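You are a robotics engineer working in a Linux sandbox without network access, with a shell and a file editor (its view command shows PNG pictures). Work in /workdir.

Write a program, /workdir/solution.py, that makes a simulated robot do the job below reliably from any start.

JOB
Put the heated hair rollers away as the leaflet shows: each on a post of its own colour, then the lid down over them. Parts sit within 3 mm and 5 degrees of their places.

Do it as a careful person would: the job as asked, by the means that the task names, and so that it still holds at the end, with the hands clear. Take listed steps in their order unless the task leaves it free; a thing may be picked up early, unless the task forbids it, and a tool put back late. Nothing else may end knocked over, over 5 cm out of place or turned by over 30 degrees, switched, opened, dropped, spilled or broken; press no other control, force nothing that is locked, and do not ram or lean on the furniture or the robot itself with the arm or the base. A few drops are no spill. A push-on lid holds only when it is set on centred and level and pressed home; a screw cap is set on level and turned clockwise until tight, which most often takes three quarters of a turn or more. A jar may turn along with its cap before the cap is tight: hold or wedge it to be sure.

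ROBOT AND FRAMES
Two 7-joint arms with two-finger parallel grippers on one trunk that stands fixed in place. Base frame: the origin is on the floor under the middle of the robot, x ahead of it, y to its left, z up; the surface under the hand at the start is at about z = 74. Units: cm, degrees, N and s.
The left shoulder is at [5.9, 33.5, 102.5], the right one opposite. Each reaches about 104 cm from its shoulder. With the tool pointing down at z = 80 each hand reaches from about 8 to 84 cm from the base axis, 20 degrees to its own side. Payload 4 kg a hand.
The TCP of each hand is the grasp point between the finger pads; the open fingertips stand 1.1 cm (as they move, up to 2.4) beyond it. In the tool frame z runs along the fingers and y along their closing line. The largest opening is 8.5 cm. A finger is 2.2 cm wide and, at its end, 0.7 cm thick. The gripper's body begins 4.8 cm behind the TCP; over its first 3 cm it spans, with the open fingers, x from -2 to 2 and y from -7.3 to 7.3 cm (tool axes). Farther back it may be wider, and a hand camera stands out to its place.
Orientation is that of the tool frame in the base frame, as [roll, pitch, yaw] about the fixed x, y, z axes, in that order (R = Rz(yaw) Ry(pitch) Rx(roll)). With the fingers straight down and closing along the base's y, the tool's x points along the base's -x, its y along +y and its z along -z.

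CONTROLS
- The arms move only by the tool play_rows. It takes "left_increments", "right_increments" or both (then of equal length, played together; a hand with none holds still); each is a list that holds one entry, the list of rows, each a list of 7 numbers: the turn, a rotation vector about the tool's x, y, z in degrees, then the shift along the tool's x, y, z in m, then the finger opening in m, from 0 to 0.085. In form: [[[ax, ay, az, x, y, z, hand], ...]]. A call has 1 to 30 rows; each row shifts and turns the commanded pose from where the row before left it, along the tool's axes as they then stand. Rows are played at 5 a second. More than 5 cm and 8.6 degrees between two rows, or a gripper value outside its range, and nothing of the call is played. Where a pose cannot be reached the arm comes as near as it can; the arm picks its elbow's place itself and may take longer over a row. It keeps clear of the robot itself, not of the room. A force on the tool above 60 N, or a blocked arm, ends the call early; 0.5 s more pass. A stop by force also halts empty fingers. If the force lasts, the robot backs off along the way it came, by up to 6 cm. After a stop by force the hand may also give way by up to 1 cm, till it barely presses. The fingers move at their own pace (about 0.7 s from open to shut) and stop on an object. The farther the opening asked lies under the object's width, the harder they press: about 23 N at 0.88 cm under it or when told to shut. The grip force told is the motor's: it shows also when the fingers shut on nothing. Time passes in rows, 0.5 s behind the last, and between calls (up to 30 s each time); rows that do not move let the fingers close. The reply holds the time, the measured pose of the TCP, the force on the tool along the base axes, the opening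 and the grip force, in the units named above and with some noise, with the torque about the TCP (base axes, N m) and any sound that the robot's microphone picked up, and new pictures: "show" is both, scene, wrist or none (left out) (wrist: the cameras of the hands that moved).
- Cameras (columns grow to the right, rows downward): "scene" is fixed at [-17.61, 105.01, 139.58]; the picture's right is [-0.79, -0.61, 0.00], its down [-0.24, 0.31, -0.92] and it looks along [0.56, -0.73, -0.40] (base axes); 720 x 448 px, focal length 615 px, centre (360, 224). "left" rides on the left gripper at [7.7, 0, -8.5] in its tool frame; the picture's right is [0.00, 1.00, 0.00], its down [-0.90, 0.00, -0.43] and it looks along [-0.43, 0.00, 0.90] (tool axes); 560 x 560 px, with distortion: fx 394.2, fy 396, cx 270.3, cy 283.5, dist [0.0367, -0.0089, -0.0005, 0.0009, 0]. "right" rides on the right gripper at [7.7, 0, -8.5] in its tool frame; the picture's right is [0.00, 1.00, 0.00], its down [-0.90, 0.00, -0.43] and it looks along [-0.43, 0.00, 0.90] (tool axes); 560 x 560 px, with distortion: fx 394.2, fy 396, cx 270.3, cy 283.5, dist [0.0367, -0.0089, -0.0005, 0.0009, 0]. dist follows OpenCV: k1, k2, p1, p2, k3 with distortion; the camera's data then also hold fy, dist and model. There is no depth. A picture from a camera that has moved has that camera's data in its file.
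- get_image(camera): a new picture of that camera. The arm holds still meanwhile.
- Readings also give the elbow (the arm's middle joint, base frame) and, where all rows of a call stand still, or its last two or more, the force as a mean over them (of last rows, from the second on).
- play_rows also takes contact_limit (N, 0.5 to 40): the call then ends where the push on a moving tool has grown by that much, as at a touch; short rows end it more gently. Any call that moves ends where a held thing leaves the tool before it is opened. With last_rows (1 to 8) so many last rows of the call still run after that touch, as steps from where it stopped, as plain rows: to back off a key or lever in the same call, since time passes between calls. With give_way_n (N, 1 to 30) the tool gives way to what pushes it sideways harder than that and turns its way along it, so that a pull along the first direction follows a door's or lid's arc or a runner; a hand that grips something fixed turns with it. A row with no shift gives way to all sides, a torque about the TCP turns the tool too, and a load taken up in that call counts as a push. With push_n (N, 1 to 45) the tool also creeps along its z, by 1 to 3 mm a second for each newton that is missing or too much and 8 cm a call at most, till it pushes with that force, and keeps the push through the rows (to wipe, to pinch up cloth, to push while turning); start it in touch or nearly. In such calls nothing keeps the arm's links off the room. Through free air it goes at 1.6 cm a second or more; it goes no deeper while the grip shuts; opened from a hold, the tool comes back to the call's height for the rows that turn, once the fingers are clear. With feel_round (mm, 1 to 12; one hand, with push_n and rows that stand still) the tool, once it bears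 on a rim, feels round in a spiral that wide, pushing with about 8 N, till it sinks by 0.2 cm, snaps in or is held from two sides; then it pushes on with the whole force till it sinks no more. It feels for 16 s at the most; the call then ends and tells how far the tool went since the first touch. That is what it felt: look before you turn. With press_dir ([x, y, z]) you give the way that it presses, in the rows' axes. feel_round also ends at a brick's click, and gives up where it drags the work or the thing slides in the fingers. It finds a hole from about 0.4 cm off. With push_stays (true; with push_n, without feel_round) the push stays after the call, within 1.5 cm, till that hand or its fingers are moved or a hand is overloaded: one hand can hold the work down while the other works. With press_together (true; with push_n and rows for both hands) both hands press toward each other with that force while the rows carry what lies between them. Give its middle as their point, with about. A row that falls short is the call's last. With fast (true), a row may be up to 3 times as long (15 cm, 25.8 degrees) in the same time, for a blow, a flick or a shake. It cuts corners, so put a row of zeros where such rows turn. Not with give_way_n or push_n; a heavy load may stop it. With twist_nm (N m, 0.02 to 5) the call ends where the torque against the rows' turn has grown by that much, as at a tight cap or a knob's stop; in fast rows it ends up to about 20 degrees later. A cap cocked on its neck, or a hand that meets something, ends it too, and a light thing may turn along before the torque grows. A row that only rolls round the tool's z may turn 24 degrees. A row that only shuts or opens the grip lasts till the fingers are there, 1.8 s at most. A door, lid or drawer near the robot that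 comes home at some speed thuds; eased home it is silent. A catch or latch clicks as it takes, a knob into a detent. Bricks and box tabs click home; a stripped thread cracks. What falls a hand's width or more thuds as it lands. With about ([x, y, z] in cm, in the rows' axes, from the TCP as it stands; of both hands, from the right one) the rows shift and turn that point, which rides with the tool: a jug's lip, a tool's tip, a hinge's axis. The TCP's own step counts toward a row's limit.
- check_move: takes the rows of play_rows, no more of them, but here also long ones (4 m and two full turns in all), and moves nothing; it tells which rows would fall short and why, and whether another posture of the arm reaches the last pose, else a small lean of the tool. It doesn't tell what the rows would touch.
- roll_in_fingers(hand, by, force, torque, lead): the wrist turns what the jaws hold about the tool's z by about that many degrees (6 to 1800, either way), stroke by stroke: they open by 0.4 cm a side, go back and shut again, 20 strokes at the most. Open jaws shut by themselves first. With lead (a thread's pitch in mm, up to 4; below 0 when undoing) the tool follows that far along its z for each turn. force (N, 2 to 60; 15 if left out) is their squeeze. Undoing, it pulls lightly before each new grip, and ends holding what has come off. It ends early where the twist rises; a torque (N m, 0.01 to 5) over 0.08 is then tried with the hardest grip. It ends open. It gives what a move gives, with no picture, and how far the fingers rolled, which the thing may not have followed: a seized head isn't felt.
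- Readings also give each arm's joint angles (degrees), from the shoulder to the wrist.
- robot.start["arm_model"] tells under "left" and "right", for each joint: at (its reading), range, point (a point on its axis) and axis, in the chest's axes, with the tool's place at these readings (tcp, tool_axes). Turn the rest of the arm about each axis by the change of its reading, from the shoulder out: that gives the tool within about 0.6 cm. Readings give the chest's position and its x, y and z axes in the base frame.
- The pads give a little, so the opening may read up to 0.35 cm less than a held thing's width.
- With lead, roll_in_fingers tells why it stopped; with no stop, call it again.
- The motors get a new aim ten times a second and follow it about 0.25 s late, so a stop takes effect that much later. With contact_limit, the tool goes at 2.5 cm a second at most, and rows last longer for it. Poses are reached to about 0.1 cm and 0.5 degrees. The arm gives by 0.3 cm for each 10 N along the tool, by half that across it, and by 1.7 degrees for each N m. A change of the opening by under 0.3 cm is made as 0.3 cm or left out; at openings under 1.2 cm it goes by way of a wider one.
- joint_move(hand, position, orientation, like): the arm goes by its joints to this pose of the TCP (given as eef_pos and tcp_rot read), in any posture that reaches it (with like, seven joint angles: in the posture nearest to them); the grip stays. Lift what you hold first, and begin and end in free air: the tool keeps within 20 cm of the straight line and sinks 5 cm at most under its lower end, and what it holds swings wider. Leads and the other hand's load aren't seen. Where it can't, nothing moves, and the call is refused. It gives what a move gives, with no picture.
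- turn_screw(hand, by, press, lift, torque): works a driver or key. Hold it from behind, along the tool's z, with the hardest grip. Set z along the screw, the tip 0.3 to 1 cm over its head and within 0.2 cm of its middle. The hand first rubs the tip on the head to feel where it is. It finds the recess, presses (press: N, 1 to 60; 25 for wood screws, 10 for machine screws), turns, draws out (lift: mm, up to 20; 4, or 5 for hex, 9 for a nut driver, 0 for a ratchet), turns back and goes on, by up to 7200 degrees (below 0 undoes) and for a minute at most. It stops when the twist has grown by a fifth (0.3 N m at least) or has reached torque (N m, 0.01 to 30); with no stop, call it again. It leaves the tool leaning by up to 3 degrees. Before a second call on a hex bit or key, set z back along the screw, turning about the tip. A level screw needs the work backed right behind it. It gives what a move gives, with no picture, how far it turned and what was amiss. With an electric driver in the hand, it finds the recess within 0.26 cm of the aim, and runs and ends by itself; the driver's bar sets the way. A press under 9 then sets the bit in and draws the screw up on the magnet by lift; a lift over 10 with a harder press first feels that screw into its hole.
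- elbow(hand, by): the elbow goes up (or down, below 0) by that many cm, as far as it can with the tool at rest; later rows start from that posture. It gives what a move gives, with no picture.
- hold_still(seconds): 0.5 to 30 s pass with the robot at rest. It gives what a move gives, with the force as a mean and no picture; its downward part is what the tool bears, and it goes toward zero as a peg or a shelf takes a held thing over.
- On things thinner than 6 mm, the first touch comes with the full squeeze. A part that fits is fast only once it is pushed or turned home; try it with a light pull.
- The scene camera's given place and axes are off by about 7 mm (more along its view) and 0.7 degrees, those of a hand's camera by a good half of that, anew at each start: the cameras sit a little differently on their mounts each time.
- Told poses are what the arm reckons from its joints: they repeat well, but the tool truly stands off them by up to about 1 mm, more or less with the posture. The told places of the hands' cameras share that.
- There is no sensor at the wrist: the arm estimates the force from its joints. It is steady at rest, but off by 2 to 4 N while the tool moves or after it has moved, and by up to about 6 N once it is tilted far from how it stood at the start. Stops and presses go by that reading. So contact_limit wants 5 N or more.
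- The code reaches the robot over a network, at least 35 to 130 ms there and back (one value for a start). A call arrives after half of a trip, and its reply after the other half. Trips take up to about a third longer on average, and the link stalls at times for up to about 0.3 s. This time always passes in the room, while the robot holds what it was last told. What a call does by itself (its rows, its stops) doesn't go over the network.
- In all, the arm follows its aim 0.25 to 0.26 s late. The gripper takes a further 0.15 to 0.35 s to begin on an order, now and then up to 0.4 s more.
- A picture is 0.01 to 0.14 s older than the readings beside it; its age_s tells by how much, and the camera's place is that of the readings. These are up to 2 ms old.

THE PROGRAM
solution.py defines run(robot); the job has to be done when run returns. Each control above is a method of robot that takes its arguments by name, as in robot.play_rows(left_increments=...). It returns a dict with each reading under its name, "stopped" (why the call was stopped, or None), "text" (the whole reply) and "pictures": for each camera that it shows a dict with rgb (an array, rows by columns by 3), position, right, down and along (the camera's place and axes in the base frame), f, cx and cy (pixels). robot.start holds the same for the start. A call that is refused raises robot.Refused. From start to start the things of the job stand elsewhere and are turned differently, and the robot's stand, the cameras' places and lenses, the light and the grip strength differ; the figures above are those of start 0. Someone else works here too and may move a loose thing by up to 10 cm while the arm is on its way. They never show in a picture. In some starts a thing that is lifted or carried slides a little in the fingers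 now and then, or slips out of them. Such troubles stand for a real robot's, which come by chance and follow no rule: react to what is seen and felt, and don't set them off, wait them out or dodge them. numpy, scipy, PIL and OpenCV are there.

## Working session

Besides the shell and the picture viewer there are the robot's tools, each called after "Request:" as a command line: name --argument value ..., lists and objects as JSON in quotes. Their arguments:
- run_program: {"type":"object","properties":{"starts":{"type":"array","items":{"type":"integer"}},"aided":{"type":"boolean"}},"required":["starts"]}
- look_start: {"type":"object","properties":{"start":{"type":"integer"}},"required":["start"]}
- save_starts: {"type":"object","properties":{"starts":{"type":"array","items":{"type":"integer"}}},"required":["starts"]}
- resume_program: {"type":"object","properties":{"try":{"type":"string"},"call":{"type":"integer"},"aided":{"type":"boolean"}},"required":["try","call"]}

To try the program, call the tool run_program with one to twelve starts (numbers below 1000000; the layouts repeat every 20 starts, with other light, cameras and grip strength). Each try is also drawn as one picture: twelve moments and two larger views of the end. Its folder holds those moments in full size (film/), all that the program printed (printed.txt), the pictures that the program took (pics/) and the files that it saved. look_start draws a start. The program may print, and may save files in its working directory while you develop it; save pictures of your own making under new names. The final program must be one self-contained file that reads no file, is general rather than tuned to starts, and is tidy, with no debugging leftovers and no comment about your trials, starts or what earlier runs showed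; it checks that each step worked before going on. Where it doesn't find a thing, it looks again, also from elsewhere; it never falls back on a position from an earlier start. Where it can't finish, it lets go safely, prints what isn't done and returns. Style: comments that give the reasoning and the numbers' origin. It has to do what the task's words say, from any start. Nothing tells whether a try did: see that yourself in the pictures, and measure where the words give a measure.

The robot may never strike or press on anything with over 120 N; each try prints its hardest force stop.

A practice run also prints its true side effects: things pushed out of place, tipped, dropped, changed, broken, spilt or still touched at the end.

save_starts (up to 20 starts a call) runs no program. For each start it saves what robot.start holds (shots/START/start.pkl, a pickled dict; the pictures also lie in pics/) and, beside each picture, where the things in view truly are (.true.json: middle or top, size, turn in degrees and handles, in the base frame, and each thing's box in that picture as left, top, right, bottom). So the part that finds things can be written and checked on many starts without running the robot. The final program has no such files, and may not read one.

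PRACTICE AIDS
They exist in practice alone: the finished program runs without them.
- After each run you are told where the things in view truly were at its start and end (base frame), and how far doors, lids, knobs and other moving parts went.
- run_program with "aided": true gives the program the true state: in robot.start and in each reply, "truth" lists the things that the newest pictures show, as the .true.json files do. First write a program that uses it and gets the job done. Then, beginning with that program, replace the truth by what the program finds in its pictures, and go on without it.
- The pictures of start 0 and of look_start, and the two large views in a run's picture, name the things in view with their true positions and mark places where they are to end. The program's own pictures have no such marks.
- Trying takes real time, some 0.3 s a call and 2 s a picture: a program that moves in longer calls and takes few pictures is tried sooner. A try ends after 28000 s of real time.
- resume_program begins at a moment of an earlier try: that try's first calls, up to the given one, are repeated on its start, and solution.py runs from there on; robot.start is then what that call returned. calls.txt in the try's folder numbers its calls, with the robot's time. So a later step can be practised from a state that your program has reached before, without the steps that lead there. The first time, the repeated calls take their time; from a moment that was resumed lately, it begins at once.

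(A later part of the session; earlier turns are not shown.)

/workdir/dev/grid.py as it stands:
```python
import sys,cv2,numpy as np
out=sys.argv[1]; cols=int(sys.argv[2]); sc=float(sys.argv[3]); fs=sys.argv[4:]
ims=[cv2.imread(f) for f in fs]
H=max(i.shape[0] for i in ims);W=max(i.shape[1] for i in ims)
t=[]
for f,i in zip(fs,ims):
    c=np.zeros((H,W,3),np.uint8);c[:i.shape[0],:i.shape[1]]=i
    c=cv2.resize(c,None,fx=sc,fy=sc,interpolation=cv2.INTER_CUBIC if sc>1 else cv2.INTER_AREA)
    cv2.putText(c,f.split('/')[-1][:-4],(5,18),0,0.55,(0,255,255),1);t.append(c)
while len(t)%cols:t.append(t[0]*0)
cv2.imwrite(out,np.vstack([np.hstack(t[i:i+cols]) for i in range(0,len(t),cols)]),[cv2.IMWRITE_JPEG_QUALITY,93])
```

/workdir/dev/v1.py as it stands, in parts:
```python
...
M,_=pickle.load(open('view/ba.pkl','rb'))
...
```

View /workdir/view/a.jpg

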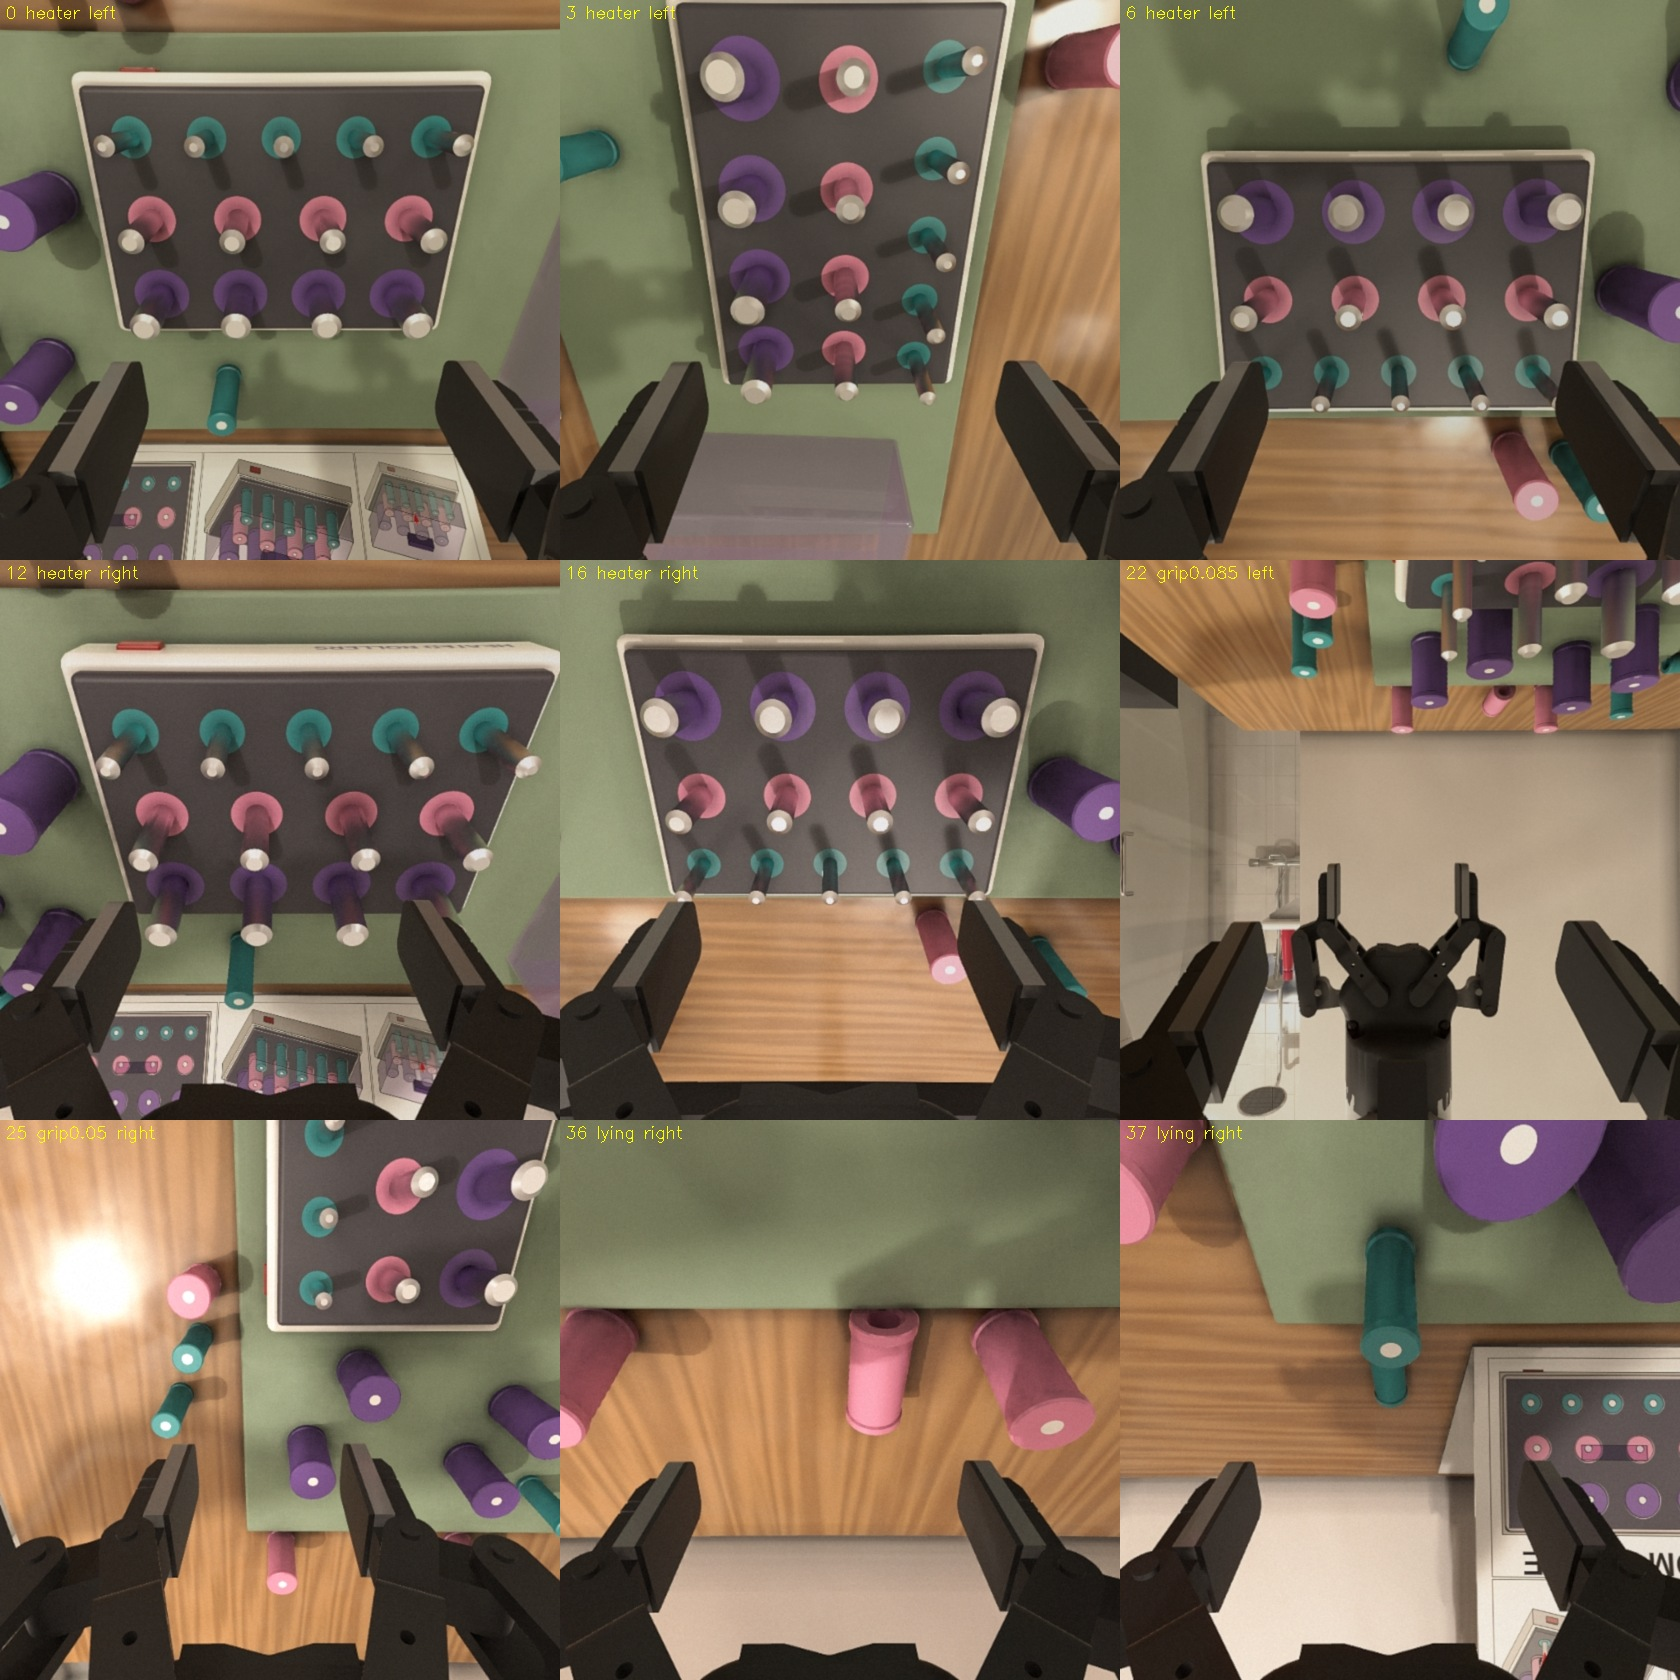

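```bash
cd /workdir; grep -h -i leaflet view/summ.txt shots/*/pics/*.true.json | cut -c1-200 | head; python3 - <<'E'
import json,glob,pickle
for s in range(20):
    for f in glob.glob(f'shots/{s}/pics/*.true.json'):
        for t in json.load(open(f))['things']:
            if 'roller' not in t['name']: print(s,t)
print(json.load(open('shots/0/pics/000_left.true.json')))
S=pickle.load(open('runs/002_start0/shots.pkl','rb'))
print([(i,s[0],s[1]) for i,s in enumerate(S)])
print(S[0][2].keys()); print(S[0][2].get('truth'))
E
ls runs/002_start0 runs/002_start0/pics; tail -30 runs/002_start0/printed.txt | cut -c1-300
```

```text
{'time_s': 0.0, 'things': [{'name': 'roller heater', 'centre': [58.5, 10.0, 79.4], 'size': [24.4, 17.4, 8.8], 'yaw': -90.0, 'tilt': 0, 'foot_top_z': [75.0, 83.8], 'box': [16, 165, 295, 349]}, {'name': 'large purple roller', 'centre': [42.9, -9.4, 77.1], 'size': [3.8, 3.8, 6.2], 'yaw': 111.0, 'tilt': 0, 'foot_top_z': [74.0, 80.2]}, {'name': 'large purple roller', 'centre': [57.9, -24.1, 78.1], 'size': [3.8, 3.8, 6.2], 'yaw': -102.0, 'tilt': 0, 'foot_top_z': [75.0, 81.2]}, {'name': 'large purple roller', 'centre': [78.0, -13.7, 78.1], 'size': [3.8, 3.8, 6.2], 'yaw': -166.0, 'tilt': 0, 'foot_top_z': [75.0, 81.2], 'box': [-21, 389, 15, 450]}, {'name': 'large purple roller', 'centre': [71.0, 12.8, 78.1], 'size': [3.8, 3.8, 6.2], 'yaw': -64.0, 'tilt': 0, 'foot_top_z': [75.0, 81.2], 'box': [183, 340, 226, 402]}, {'name': 'medium pink roller', 'centre': [43.8, -23.3, 75.5], 'size': [3.0, 3.0, 6.2], 'yaw': 3.0, 'tilt': 89, 'foot_top_z': [73.9, 77.0]}, {'name': 'medium pink roller', 'centre': [57.4, -14.3, 78.1], 'size': [3.0, 3.0, 6.2], 'yaw': -90.0, 'tilt': 0, 'foot_top_z': [75.0, 81.2]}, {'name': 'medium pink roller', 'centre': [79.4, -24.0, 78.1], 'size':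 [3.0, 3.0, 6.2], 'yaw': -4.0, 'tilt': 0, 'foot_top_z': [75.0, 81.2]}, {'name': 'medium pink roller', 'centre': [58.2, -5.4, 78.1], 'size': [3.0, 3.0, 6.2], 'yaw': -7.0, 'tilt': 0, 'foot_top_z': [75.0, 81.2], 'box': [-20, 236, 38, 290]}, {'name': 'small teal roller', 'centre': [51.4, -9.7, 78.1], 'size': [2.3, 2.3, 6.2], 'yaw': 139.0, 'tilt': 0, 'foot_top_z': [75.0, 81.2]}, {'name': 'small teal roller', 'centre': [46.3, 4.9, 77.1], 'size': [2.3, 2.3, 6.2], 'yaw': 14.0, 'tilt': 0, 'foot_top_z': [74.0, 80.2], 'box': [61, 110, 119, 147]}, {'name': 'small teal roller', 'centre': [64.6, -20.2, 78.1], 'size': [2.3, 2.3, 6.2], 'yaw': -179.0, 'tilt': 0, 'foot_top_z': [75.0, 81.2]}, {'name': 'small teal roller', 'centre': [66.2, -12.8, 78.1], 'size': [2.3, 2.3, 6.2], 'yaw': -107.0, 'tilt': 0, 'foot_top_z': [75.0, 81.2], 'box': [-20, 312, -14, 328]}, {'name': 'small teal roller', 'centre': [71.4, -28.1, 75.1], 'size': [2.3, 2.3, 6.2], 'yaw': -178.0, 'tilt': 90, 'foot_top_z': [73.9, 76.4]}, {'name': 'clear roller lid', 'centre': [60.0, 38.6, 80.3], 'size': [23.8, 16.8, 10.6], 'yaw': 155.0, 'tilt': 0, 'foot_top_z': [75.0, 85.6], 'box': [325, 117, 563, 399]}, {'name': 'roller board', 'centre': [64.0, 10.0, 74.5], 'size': [70.0, 33.0, 1.0], 'yaw': -90.0, 'tilt': 0, 'foot_top_z': [74.0, 75.0], 'box': [-21, 136, 545, 415]}]}
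[(0, 'leaflet', 'left'), (1, 'leaflet', 'left'), (2, 'leaflet', 'left'), (3, 'heater', 'left'), (4, 'heater', 'left'), (5, 'heater side', 'left'), (6, 'lid', 'left'), (7, 'lid', 'left'), (8, 'lid side', 'left'), (9, 'lying', 'right'), (10, 'lying', 'right'), (11, 'lying', 'right'), (12, 'lying', 'right'), (13, 'lying', 'right'), (14, 'lying', 'right'), (15, 'closed', 'right'), (16, '3cm', 'right'), (17, 'room', 'right'), (18, '', 'scene')]
dict_keys(['stopped', 'text', 'taken', 'truth', 'pictures'])
[{'name': 'roller heater', 'centre': [58.5, 10.0, 79.4], 'size': [24.4, 17.4, 8.8], 'yaw': -90.0, 'tilt': 0, 'foot_top_z': [75.0, 83.8]}, {'name': 'large purple roller', 'centre': [42.9, -9.4, 77.1], 'size': [3.8, 3.8, 6.2], 'yaw': 111.0, 'tilt': 0, 'foot_top_z': [74.0, 80.2]}, {'name': 'large purple roller', 'centre': [57.9, -24.1, 78.1], 'size': [3.8, 3.8, 6.2], 'yaw': -102.0, 'tilt': 0, 'foot_top_z': [75.0, 81.2]}, {'name': 'large purple roller', 'centre': [78.0, -13.7, 78.1], 'size': [3.8, 3.8, 6.2], 'yaw': -166.0, 'tilt': 0, 'foot_top_z': [75.0, 81.2]}, {'name': 'large purple roller', 'centre': [71.0, 12.8, 78.1], 'size': [3.8, 3.8, 6.2], 'yaw': -64.0, 'tilt': 0, 'foot_top_z': [75.0, 81.2]}, {'name': 'medium pink roller', 'centre': [43.8, -23.3, 75.5], 'size': [3.0, 3.0, 6.2], 'yaw': 3.0, 'tilt': 89, 'foot_top_z': [73.9, 77.0]}, {'name': 'medium pink roller', 'centre': [57.4, -14.3, 78.1], 'size': [3.0, 3.0, 6.2], 'yaw': -90.0, 'tilt': 0, 'foot_top_z': [75.0, 81.2]}, {'name': 'medium pink roller', 'centre': [79.4, -24.0, 78.1], 'size': [3.0, 3.0, 6.2], 'yaw': -4.0, 'tilt': 0, 'foot_top_z': [75.0, 81.2]}, {'name': 'medium pink roller', 'centre': [58.2, -5.4, 78.1], 'size': [3.0, 3.0, 6.2], 'yaw': -7.0, 'tilt': 0, 'foot_top_z': [75.0, 81.2]}, {'name': 'small teal roller',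 'centre': [51.4, -9.7, 78.1], 'size': [2.3, 2.3, 6.2], 'yaw': 139.0, 'tilt': 0, 'foot_top_z': [75.0, 81.2]}, {'name': 'small teal roller', 'centre': [46.3, 4.9, 77.1], 'size': [2.3, 2.3, 6.2], 'yaw': 14.0, 'tilt': 0, 'foot_top_z': [74.0, 80.2]}, {'name': 'small teal roller', 'centre': [64.6, -20.2, 78.1], 'size': [2.3, 2.3, 6.2], 'yaw': -179.0, 'tilt': 0, 'foot_top_z': [75.0, 81.2]}, {'name': 'small teal roller', 'centre': [66.2, -12.8, 78.1], 'size': [2.3, 2.3, 6.2], 'yaw': -107.0, 'tilt': 0, 'foot_top_z': [75.0, 81.2]}, {'name': 'small teal roller', 'centre': [71.4, -28.1, 75.1], 'size': [2.3, 2.3, 6.2], 'yaw': -178.0, 'tilt': 90, 'foot_top_z': [73.9, 76.4]}, {'name': 'clear roller lid', 'centre': [60.0, 38.6, 80.3], 'size': [23.8, 16.8, 10.6], 'yaw': 155.0, 'tilt': 0, 'foot_top_z': [75.0, 85.6]}, {'name': 'roller board', 'centre': [64.0, 10.0, 74.5], 'size': [70.0, 33.0, 1.0], 'yaw': -90.0, 'tilt': 0, 'foot_top_z': [74.0, 75.0]}]
runs/002_start0:
calls.txt
film
film.png
pics
printed.txt
shots.pkl
solution.py

runs/002_start0/pics:
000_left.json
000_left.png
000_right.json
000_right.png
000_scene.json
000_scene.png
002_left.json
002_left.png
004_left.json
004_left.png
007_left.json
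007_left.png
009_left.json
009_left.png
011_left.json
011_left.png
015_left.json
015_left.png
019_left.json
019_left.png
021_left.json
021_left.png
025_left.json
025_left.png
029_right.json
029_right.png
031_right.json
031_right.png
034_right.json
034_right.png
036_right.json
036_right.png
038_right.json
038_right.png
042_right.json
042_right.png
045_right.json
045_right.png
049_right.json
049_right.png
051_right.json
051_right.png
052_scene.json
052_scene.png
chest axes: [[1.0, 0.0, 0.0], [0.0, 1.0, 0.0], [0.0, 0.0, 1.0]]
dict_keys(['stopped', 'text', 'time', 'left_eef_pos', 'left_tcp_rot', 'left_wrist_force', 'left_moment', 'left_opening', 'left_finger_force', 'left_joint angles', 'left_elbow', 'right_eef_pos', 'right_tcp_rot', 'right_wrist_force', 'right_moment', 'right_opening', 'right_finger_force', 'right_joint 
taken
dict_keys(['stopped', 'text', 'taken', 'truth', 'pictures'])
{'position': array([ 50.66,  10.11, 106.41]), 'right': array([-1.0e-04,  1.0e+00,  1.1e-03]), 'down': array([ 0.1668, -0.001 ,  0.986 ]), 'along': array([ 9.860e-01,  3.000e-04, -1.668e-01]), 'f': 394.2, 'cx': 270.3, 'cy': 283.5, 'fy': 396.0, 'dist': array([ 0.0367, -0.0089, -0.0005,  0.0009,  0.   
go left [ 72  20 104] -> [ 72.05  19.82 104.07] err 0.2 0.29 t 4.4 stop None F [0.1, 2.9, -1.1] op 8.53 J [0.7, 27.7, -23.6, 91.5, 55.0, 28.2, 120.5] elbow [25.3, 33.4, 139.9]
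go left [ 72   2 104] -> [ 72.03   2.22 104.1 ] err 0.24 0.1 t 6.8 stop None F [-0.2, 1.7, -0.4] op 8.53 J [23.0, 37.3, -21.4, 74.2, 58.0, 45.2, 110.2] elbow [29.5, 23.61, 136.1]
go left [55 10 98] -> [54.95 10.04 97.98] err 0.07 0.52 t 8.6 stop None F [2.2, -0.2, -0.6] op 8.53 J [5.5, 39.3, -38.3, 70.5, 24.1, 77.6, 137.6] elbow [32.29, 31.1, 135.32]
go left [55 10 88] -> [54.98  9.87 87.95] err 0.14 0.41 t 10.6 stop None F [-0.4, -1.1, 0.9] op 8.53 J [5.7, 45.6, -36.1, 78.9, 27.4, 64.6, 134.6] elbow [35.7, 30.71, 132.2]
go left [50 15 92] -> [50.03 15.05 91.94] err 0.08 0.28 t 12.0 stop None F [-0.1, 0.8, 0.7] op 8.53 J [4.7, 23.6, -31.5, 110.8, 39.5, 37.6, 118.4] elbow [22.61, 32.31, 141.22]
go left [46 15 82] -> [45.89 14.94 82.1 ] err 0.16 0.17 t 15.2 stop None F [-0.7, 1.2, -0.9] op 8.53 J [39.5, 44.2, -11.2, 144.8, 132.6, 61.3, -1.1] elbow [28.9, 14.81, 132.71]
go left [46 15 95] -> [46.06 15.18 94.88] err 0.22 0.27 t 19.2 stop None F [0.7, 2.0, -0.2] op 8.53 J [3.9, 16.4, -33.2, 114.1, 32.5, 39.4, 122.2] elbow [17.48, 32.81, 142.89]
go left [58.  38.6 98. ] -> [57.86 38.66 97.92] err 0.17 0.52 t 21.2 stop None F [0.1, -0.9, -0.1] op 8.53 J [-25.1, 36.5, -34.3, 74.0, 20.1, 76.0, 171.2] elbow [28.11, 44.09, 136.51]
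go left [60.  38.6 92. ] -> [60.08 38.51 91.96] err 0.13 0.58 t 23.6 stop None F [-0.7, 0.4, 1.3] op 8.53 J [-15.5, 38.8, -17.4, 76.7, 12.1, 65.9, 111.6] elbow [31.09, 40.5, 135.41]
go left [42.  38.6 95. ] -> [41.99 38.67 95.09] err 0.11 0.19 t 26.4 stop None F [-0.7, -0.2, 0.0] op 8.53 J [-76.1, 11.6, -71.4, 126.0, 17.2, 31.2, 173.8] elbow [6.98, 40.92, 143.79]
go left [40.  38.6 84. ] -> [41.18 38.66 90.34] err 6.45 17.2 t 28.2 stop None F [1.3, 1.4, -0.7] op 8.53 J [-55.7, 10.2, -42.6, 145.0, 19.7, -4.6, 175.5] elbow [9.41, 39.19, 144.01]
go left [ 45.   38.6 105. ] -> [ 44.96  38.61 104.98] err 0.05 0.37 t 30.5 stop None F [0.2, -1.3, -0.1] op 8.53 J [-52.8, 22.8, -63.4, 90.6, 20.4, 79.2, 167.3] elbow [14.82, 46.1, 141.51]
go right [ 43.8 -23.3  84. ] -> [ 45.44 -27.83  95.03] err 12.04 2.73 t 32.6 stop stopped in row 4 (right hand): the arm was blocked (upper arm on something outside); the commanded pose is now the measured one F [-0.1, 1.8, -0.9] op 8.53 J [-38.1, 37.0, -73.7, 103.1, 40.0, 70.0, 130.4] elbow [24.9, 
go right [ 36.  -23.3  82. ] -> [ 37.11 -23.86  83.56] err 1.99 2.81 t 35.2 stop None F [-0.1, 0.7, -0.8] op 8.53 J [-15.9, 28.9, -54.6, 145.0, 96.8, 34.8, 57.3] elbow [24.92, -39.19, 139.6]
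go right [ 52.  -23.3  88. ] -> [ 40.49 -23.73  84.77] err 11.96 44.7 t 37.8 stop stopped in row 3 (right hand): the arm was blocked (upper arm on something outside); the commanded pose is now the measured one F [0.9, 0.3, -0.3] op 8.53 J [-26.5, 34.7, -61.4, 127.2, 59.1, 41.4, 104.1] elbow [26.61, 
go right [ 71.4 -28.   88. ] -> [ 43.13 -24.1   85.29] err 28.67 9.6 t 38.9 stop stopped in row 2 (right hand): the arm was blocked (upper arm on something outside); the commanded pose is now the measured one F [-0.1, 1.3, 0.5] op 8.53 J [-27.5, 36.7, -61.6, 122.5, 57.5, 44.3, 108.8] elbow [27.51, -
go right [ 71.4 -26.   86. ] -> [ 45.14 -23.86  86.39] err 26.35 83.96 t 40.7 stop stopped in row 3 (right hand): the arm was blocked (upper arm on something outside); the commanded pose is now the measured one F [0.3, 0.9, -0.7] op 8.53 J [-26.7, 35.3, -60.2, 120.4, 56.7, 43.5, 117.5] elbow [26.89,
go right [ 71.4 -28.   88. ] -> [ 49.81 -24.56  88.44] err 21.87 14.07 t 42.6 stop stopped in row 3 (right hand): the arm was blocked (upper arm on something outside); the commanded pose is now the measured one F [-0.3, 1.3, -0.6] op 8.53 J [-25.0, 35.4, -56.9, 111.8, 51.6, 47.3, 126.2] elbow [27.3,
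go right [ 71.4 -30.   86. ] -> [ 71.4  -29.93  86.  ] err 0.07 0.26 t 45.7 stop None F [0.2, 0.4, 0.1] op 8.53 J [4.2, 62.2, -23.3, 44.4, 39.7, 84.1, 66.0] elbow [43.12, -30.9, 122.3]
go right [ 60 -20 100] -> [ 59.99 -20.06 100.  ] err 0.06 0.49 t 48.8 stop None F [0.8, 0.8, -0.7] op 0.0 J [-10.5, 45.5, -54.8, 63.6, 36.0, 86.7, 143.7] elbow [35.0, -39.22, 132.41]
go right [ 60 -20 100] -> [ 59.98 -20.03 100.  ] err 0.04 0.3 t 49.5 stop None F [0.5, 0.8, -0.8] op 0.0 J [-10.5, 45.7, -54.8, 63.2, 35.6, 86.9, 143.4] elbow [35.11, -39.2, 132.29]
go right [ 60 -20 100] -> [ 60.02 -19.92  99.99] err 0.08 0.35 t 50.9 stop None F [0.7, 1.1, -0.5] op 3.0 J [-10.2, 45.6, -54.6, 63.3, 35.9, 86.8, 143.1] elbow [35.11, -39.01, 132.29]
go right [ 60 -20 100] -> [ 59.97 -19.97 100.01] err 0.04 0.59 t 51.6 stop None F [0.9, 0.7, -1.1] op 3.0 J [-10.1, 46.0, -54.7, 62.6, 35.7, 87.7, 144.0] elbow [35.3, -38.98, 132.09]
go right [ 60 -20 110] -> [ 59.99 -20.04 110.02] err 0.05 0.33 t 54.1 stop None F [1.7, 1.7, -1.4] op 8.53 J [17.4, 29.5, -33.8, 83.2, 66.4, 84.7, 71.2] elbow [25.71, -27.51, 139.31]
{'stopped': None, 'text': 'right hand would fall short: row 2, 3 (row 2: joint 4 at its end (1 is at the shoulder); short by 3.2 cm and 4.0 degrees; no clear posture reaches the last pose from here)', 'right hand would fall short': 'row 2, 3 (row 2: joint 4 at its end (1 is at the shoulder); short b
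```

```bash
cd /workdir/runs/002_start0/pics; python3 /workdir/dev/grid.py /workdir/view/a.jpg 3 1.0 002_left.png 004_left.png 007_left.png 015_left.png 019_left.png 021_left.png 025_left.png 011_left.png 051_right.png
```

```text
(no output)
```

View /workdir/view/a.jpg

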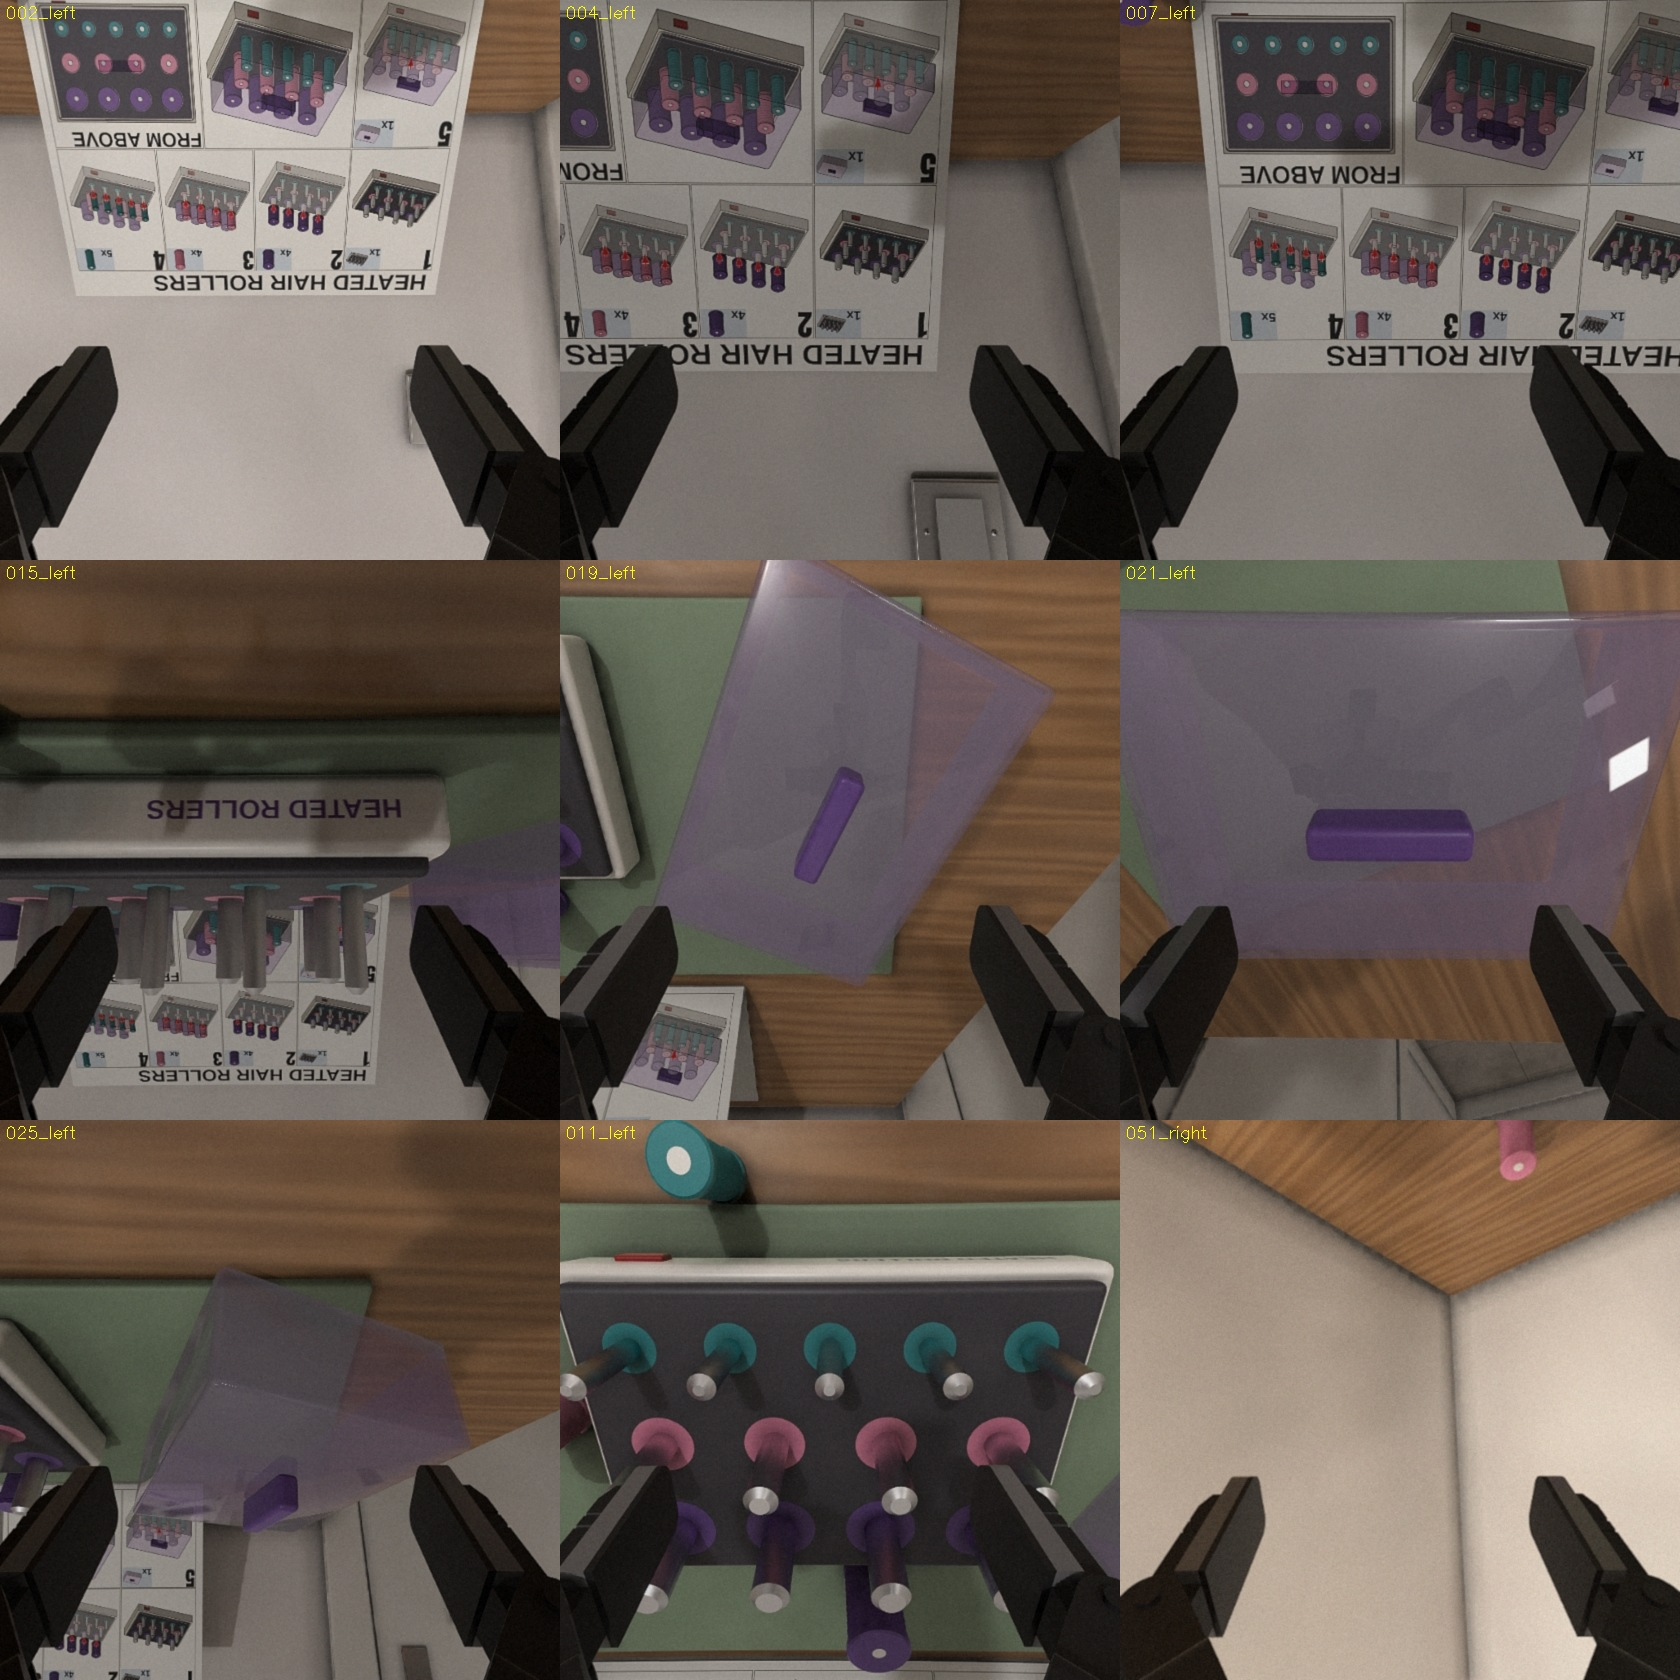

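```bash
cd /workdir; cat > dev/t7.py <<'E'
import json,numpy as np,cv2
np.set_printoptions(precision=2,suppress=True)
def ray(f,uv):
    P=json.load(open(f));P=P.get('camera',P)
    K=np.array([[P['f'],0,P['cx']],[0,P.get('fy',P['f']),P['cy']],[0,0,1]])
    x,y=cv2.undistortPoints(np.array([[uv]],float),K,np.array(P.get('dist',[0]*5),float))[0,0]
    d=x*np.array(P['right'])+y*np.array(P['down'])+np.array(P['along']);return np.array(P['position']),d/np.linalg.norm(d)
def tri(*o):
    A=0;b=0
    for f,uv in o:
        p,d=ray(D+f+'.json',uv);M=np.eye(3)-np.outer(d,d);A=A+M;b=b+M@p
    return np.linalg.solve(A,b)
def pl(f,uv,z):
    p,d=ray(D+f+'.json',uv);return p+d*(z-p[2])/d[2]
D='runs/002_start0/pics/'
print(open(D+'002_left.json').read()[:400])
print(tri(('002_left',(436,294)),('004_left',(377,371)),('015_left',(375,524))))
print(tri(('002_left',(77,295)),('015_left',(72,524))))
print(pl('019_left',(184,427),74),pl('019_left',(184,427),74.5),pl('019_left',(198,541),74))
print(pl('051_right',(330,175),74),pl('051_right',(20,10),74),pl('051_right',(550,75),74))
E
python3 dev/t7.py
sed -i 's/    s=least_squares(res,x,loss=.cauchy.,f_scale=.5);x=s.x/    s=least_squares(lambda x:np.r_[res(x),(x[13]-58.5)*100,(x[16]-79.1)*0],x,loss="cauchy",f_scale=.5,x_scale="jac");x=s.x/' dev/v1.py; time python3 dev/v1.py
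```

```text
{"position": [50.66, 10.11, 106.41], "right": [-0.0001, 1.0, 0.0011], "down": [0.1668, -0.001, 0.986], "along": [0.986, 0.0003, -0.1668], "f": 394.2, "cx": 270.3, "cy": 283.5, "fy": 396.0, "dist": [0.0367, -0.0089, -0.0005, 0.0009, 0], "model": "radial", "age_s": 0.041}
[97.01 29.6  99.95]
[ 97.35 -12.86  99.87]
[82.5  29.33 74.  ] [82.   29.48 74.5 ] [101.59  29.41  74.  ]
[103.08 -48.57  74.  ] [ 56.73 -51.19  74.  ] [103.62 -16.98  74.  ]
14712 0.5548547014066507 [-0.704 -0.115  0.466 -0.206  0.102  0.227] [ 0.112  0.128 -0.899 -0.193  0.183  0.338] [-0.004 58.5    0.001 -0.157]
14181 0.4907194429183076 [-0.71  -0.149  0.427 -0.204  0.114  0.237] [ 0.087  0.099 -0.959 -0.185  0.234  0.365] [-0.003 58.5    0.006 -0.153]
13937 0.4604879812161339 [-0.709 -0.168  0.417 -0.207  0.119  0.225] [ 0.092  0.067 -0.975 -0.213  0.233  0.359] [-0.003 58.5    0.005 -0.143]
13757 0.43651838298043977 [-0.713 -0.157  0.402 -0.169  0.133  0.229] [ 0.091  0.067 -1.002 -0.201  0.24   0.362] [-0.002 58.5    0.008 -0.14 ]
{'deck': 79.148, 'xp': 5.063, 'xk': -0.375, 'xt': -5.309, 'sp': 5.532, 'sk': 5.528, 'st': 4.425, 'rp': 1.915, 'rk': 1.517, 'rt': 1.162, 'tipz': 83.397, 'tp': 0.908, 'tk': 0.702, 'tt': 0.499, 'cx': 0.017, 'cy': -1.061}
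0 [0.01  0.025 0.032 0.003] 0.12 ;1 [0.046 0.03  0.048 0.032] 0.08 ;2 [-0.016  0.03   0.018  0.001] 0.12 ;3 [0.018 0.026 0.008 0.015] 0.12 ;4 [-0.008  0.036  0.026  0.02 ] 0.13 ;5 [0.006 0.031 0.033 0.028] 0.11 ;6 [0.024 0.014 0.041 0.045] 0.11 ;7 [ 0.01   0.048 -0.005  0.007] 0.09 ;8 [-0.004  0.024  0.015  0.005] 0.13 ;9 [ 0.013  0.023 -0.011 -0.006] 0.11 ;10 [ 0.     0.02   0.032 -0.006] 0.11 ;11 [-0.02  -0.043 -0.061  0.079] 0.13 ;12 [-0.02  -0.046 -0.008  0.053] 0.12 ;13 [-0.031 -0.032 -0.051  0.067] 0.12 ;14 [-0.01  -0.024 -0.025  0.037] 0.12 ;15 [-0.012 -0.051 -0.017  0.026] 0.17 ;16 [ 0.014 -0.044 -0.057  0.044] 0.15 ;17 [ 0.018 -0.062 -0.129  0.052] 0.12 ;18 [-0.021 -0.066 -0.017  0.043] 0.13 ;19 [-0.024 -0.062 -0.001  0.031] 0.12 ;20 [ 0.    -0.081  0.04  -0.042] 0.13 ;21 [-0.006 -0.031 -0.069  0.045] 0.09 ;
real	0m9.561s
user	0m16.900s
sys	0m0.301s
```

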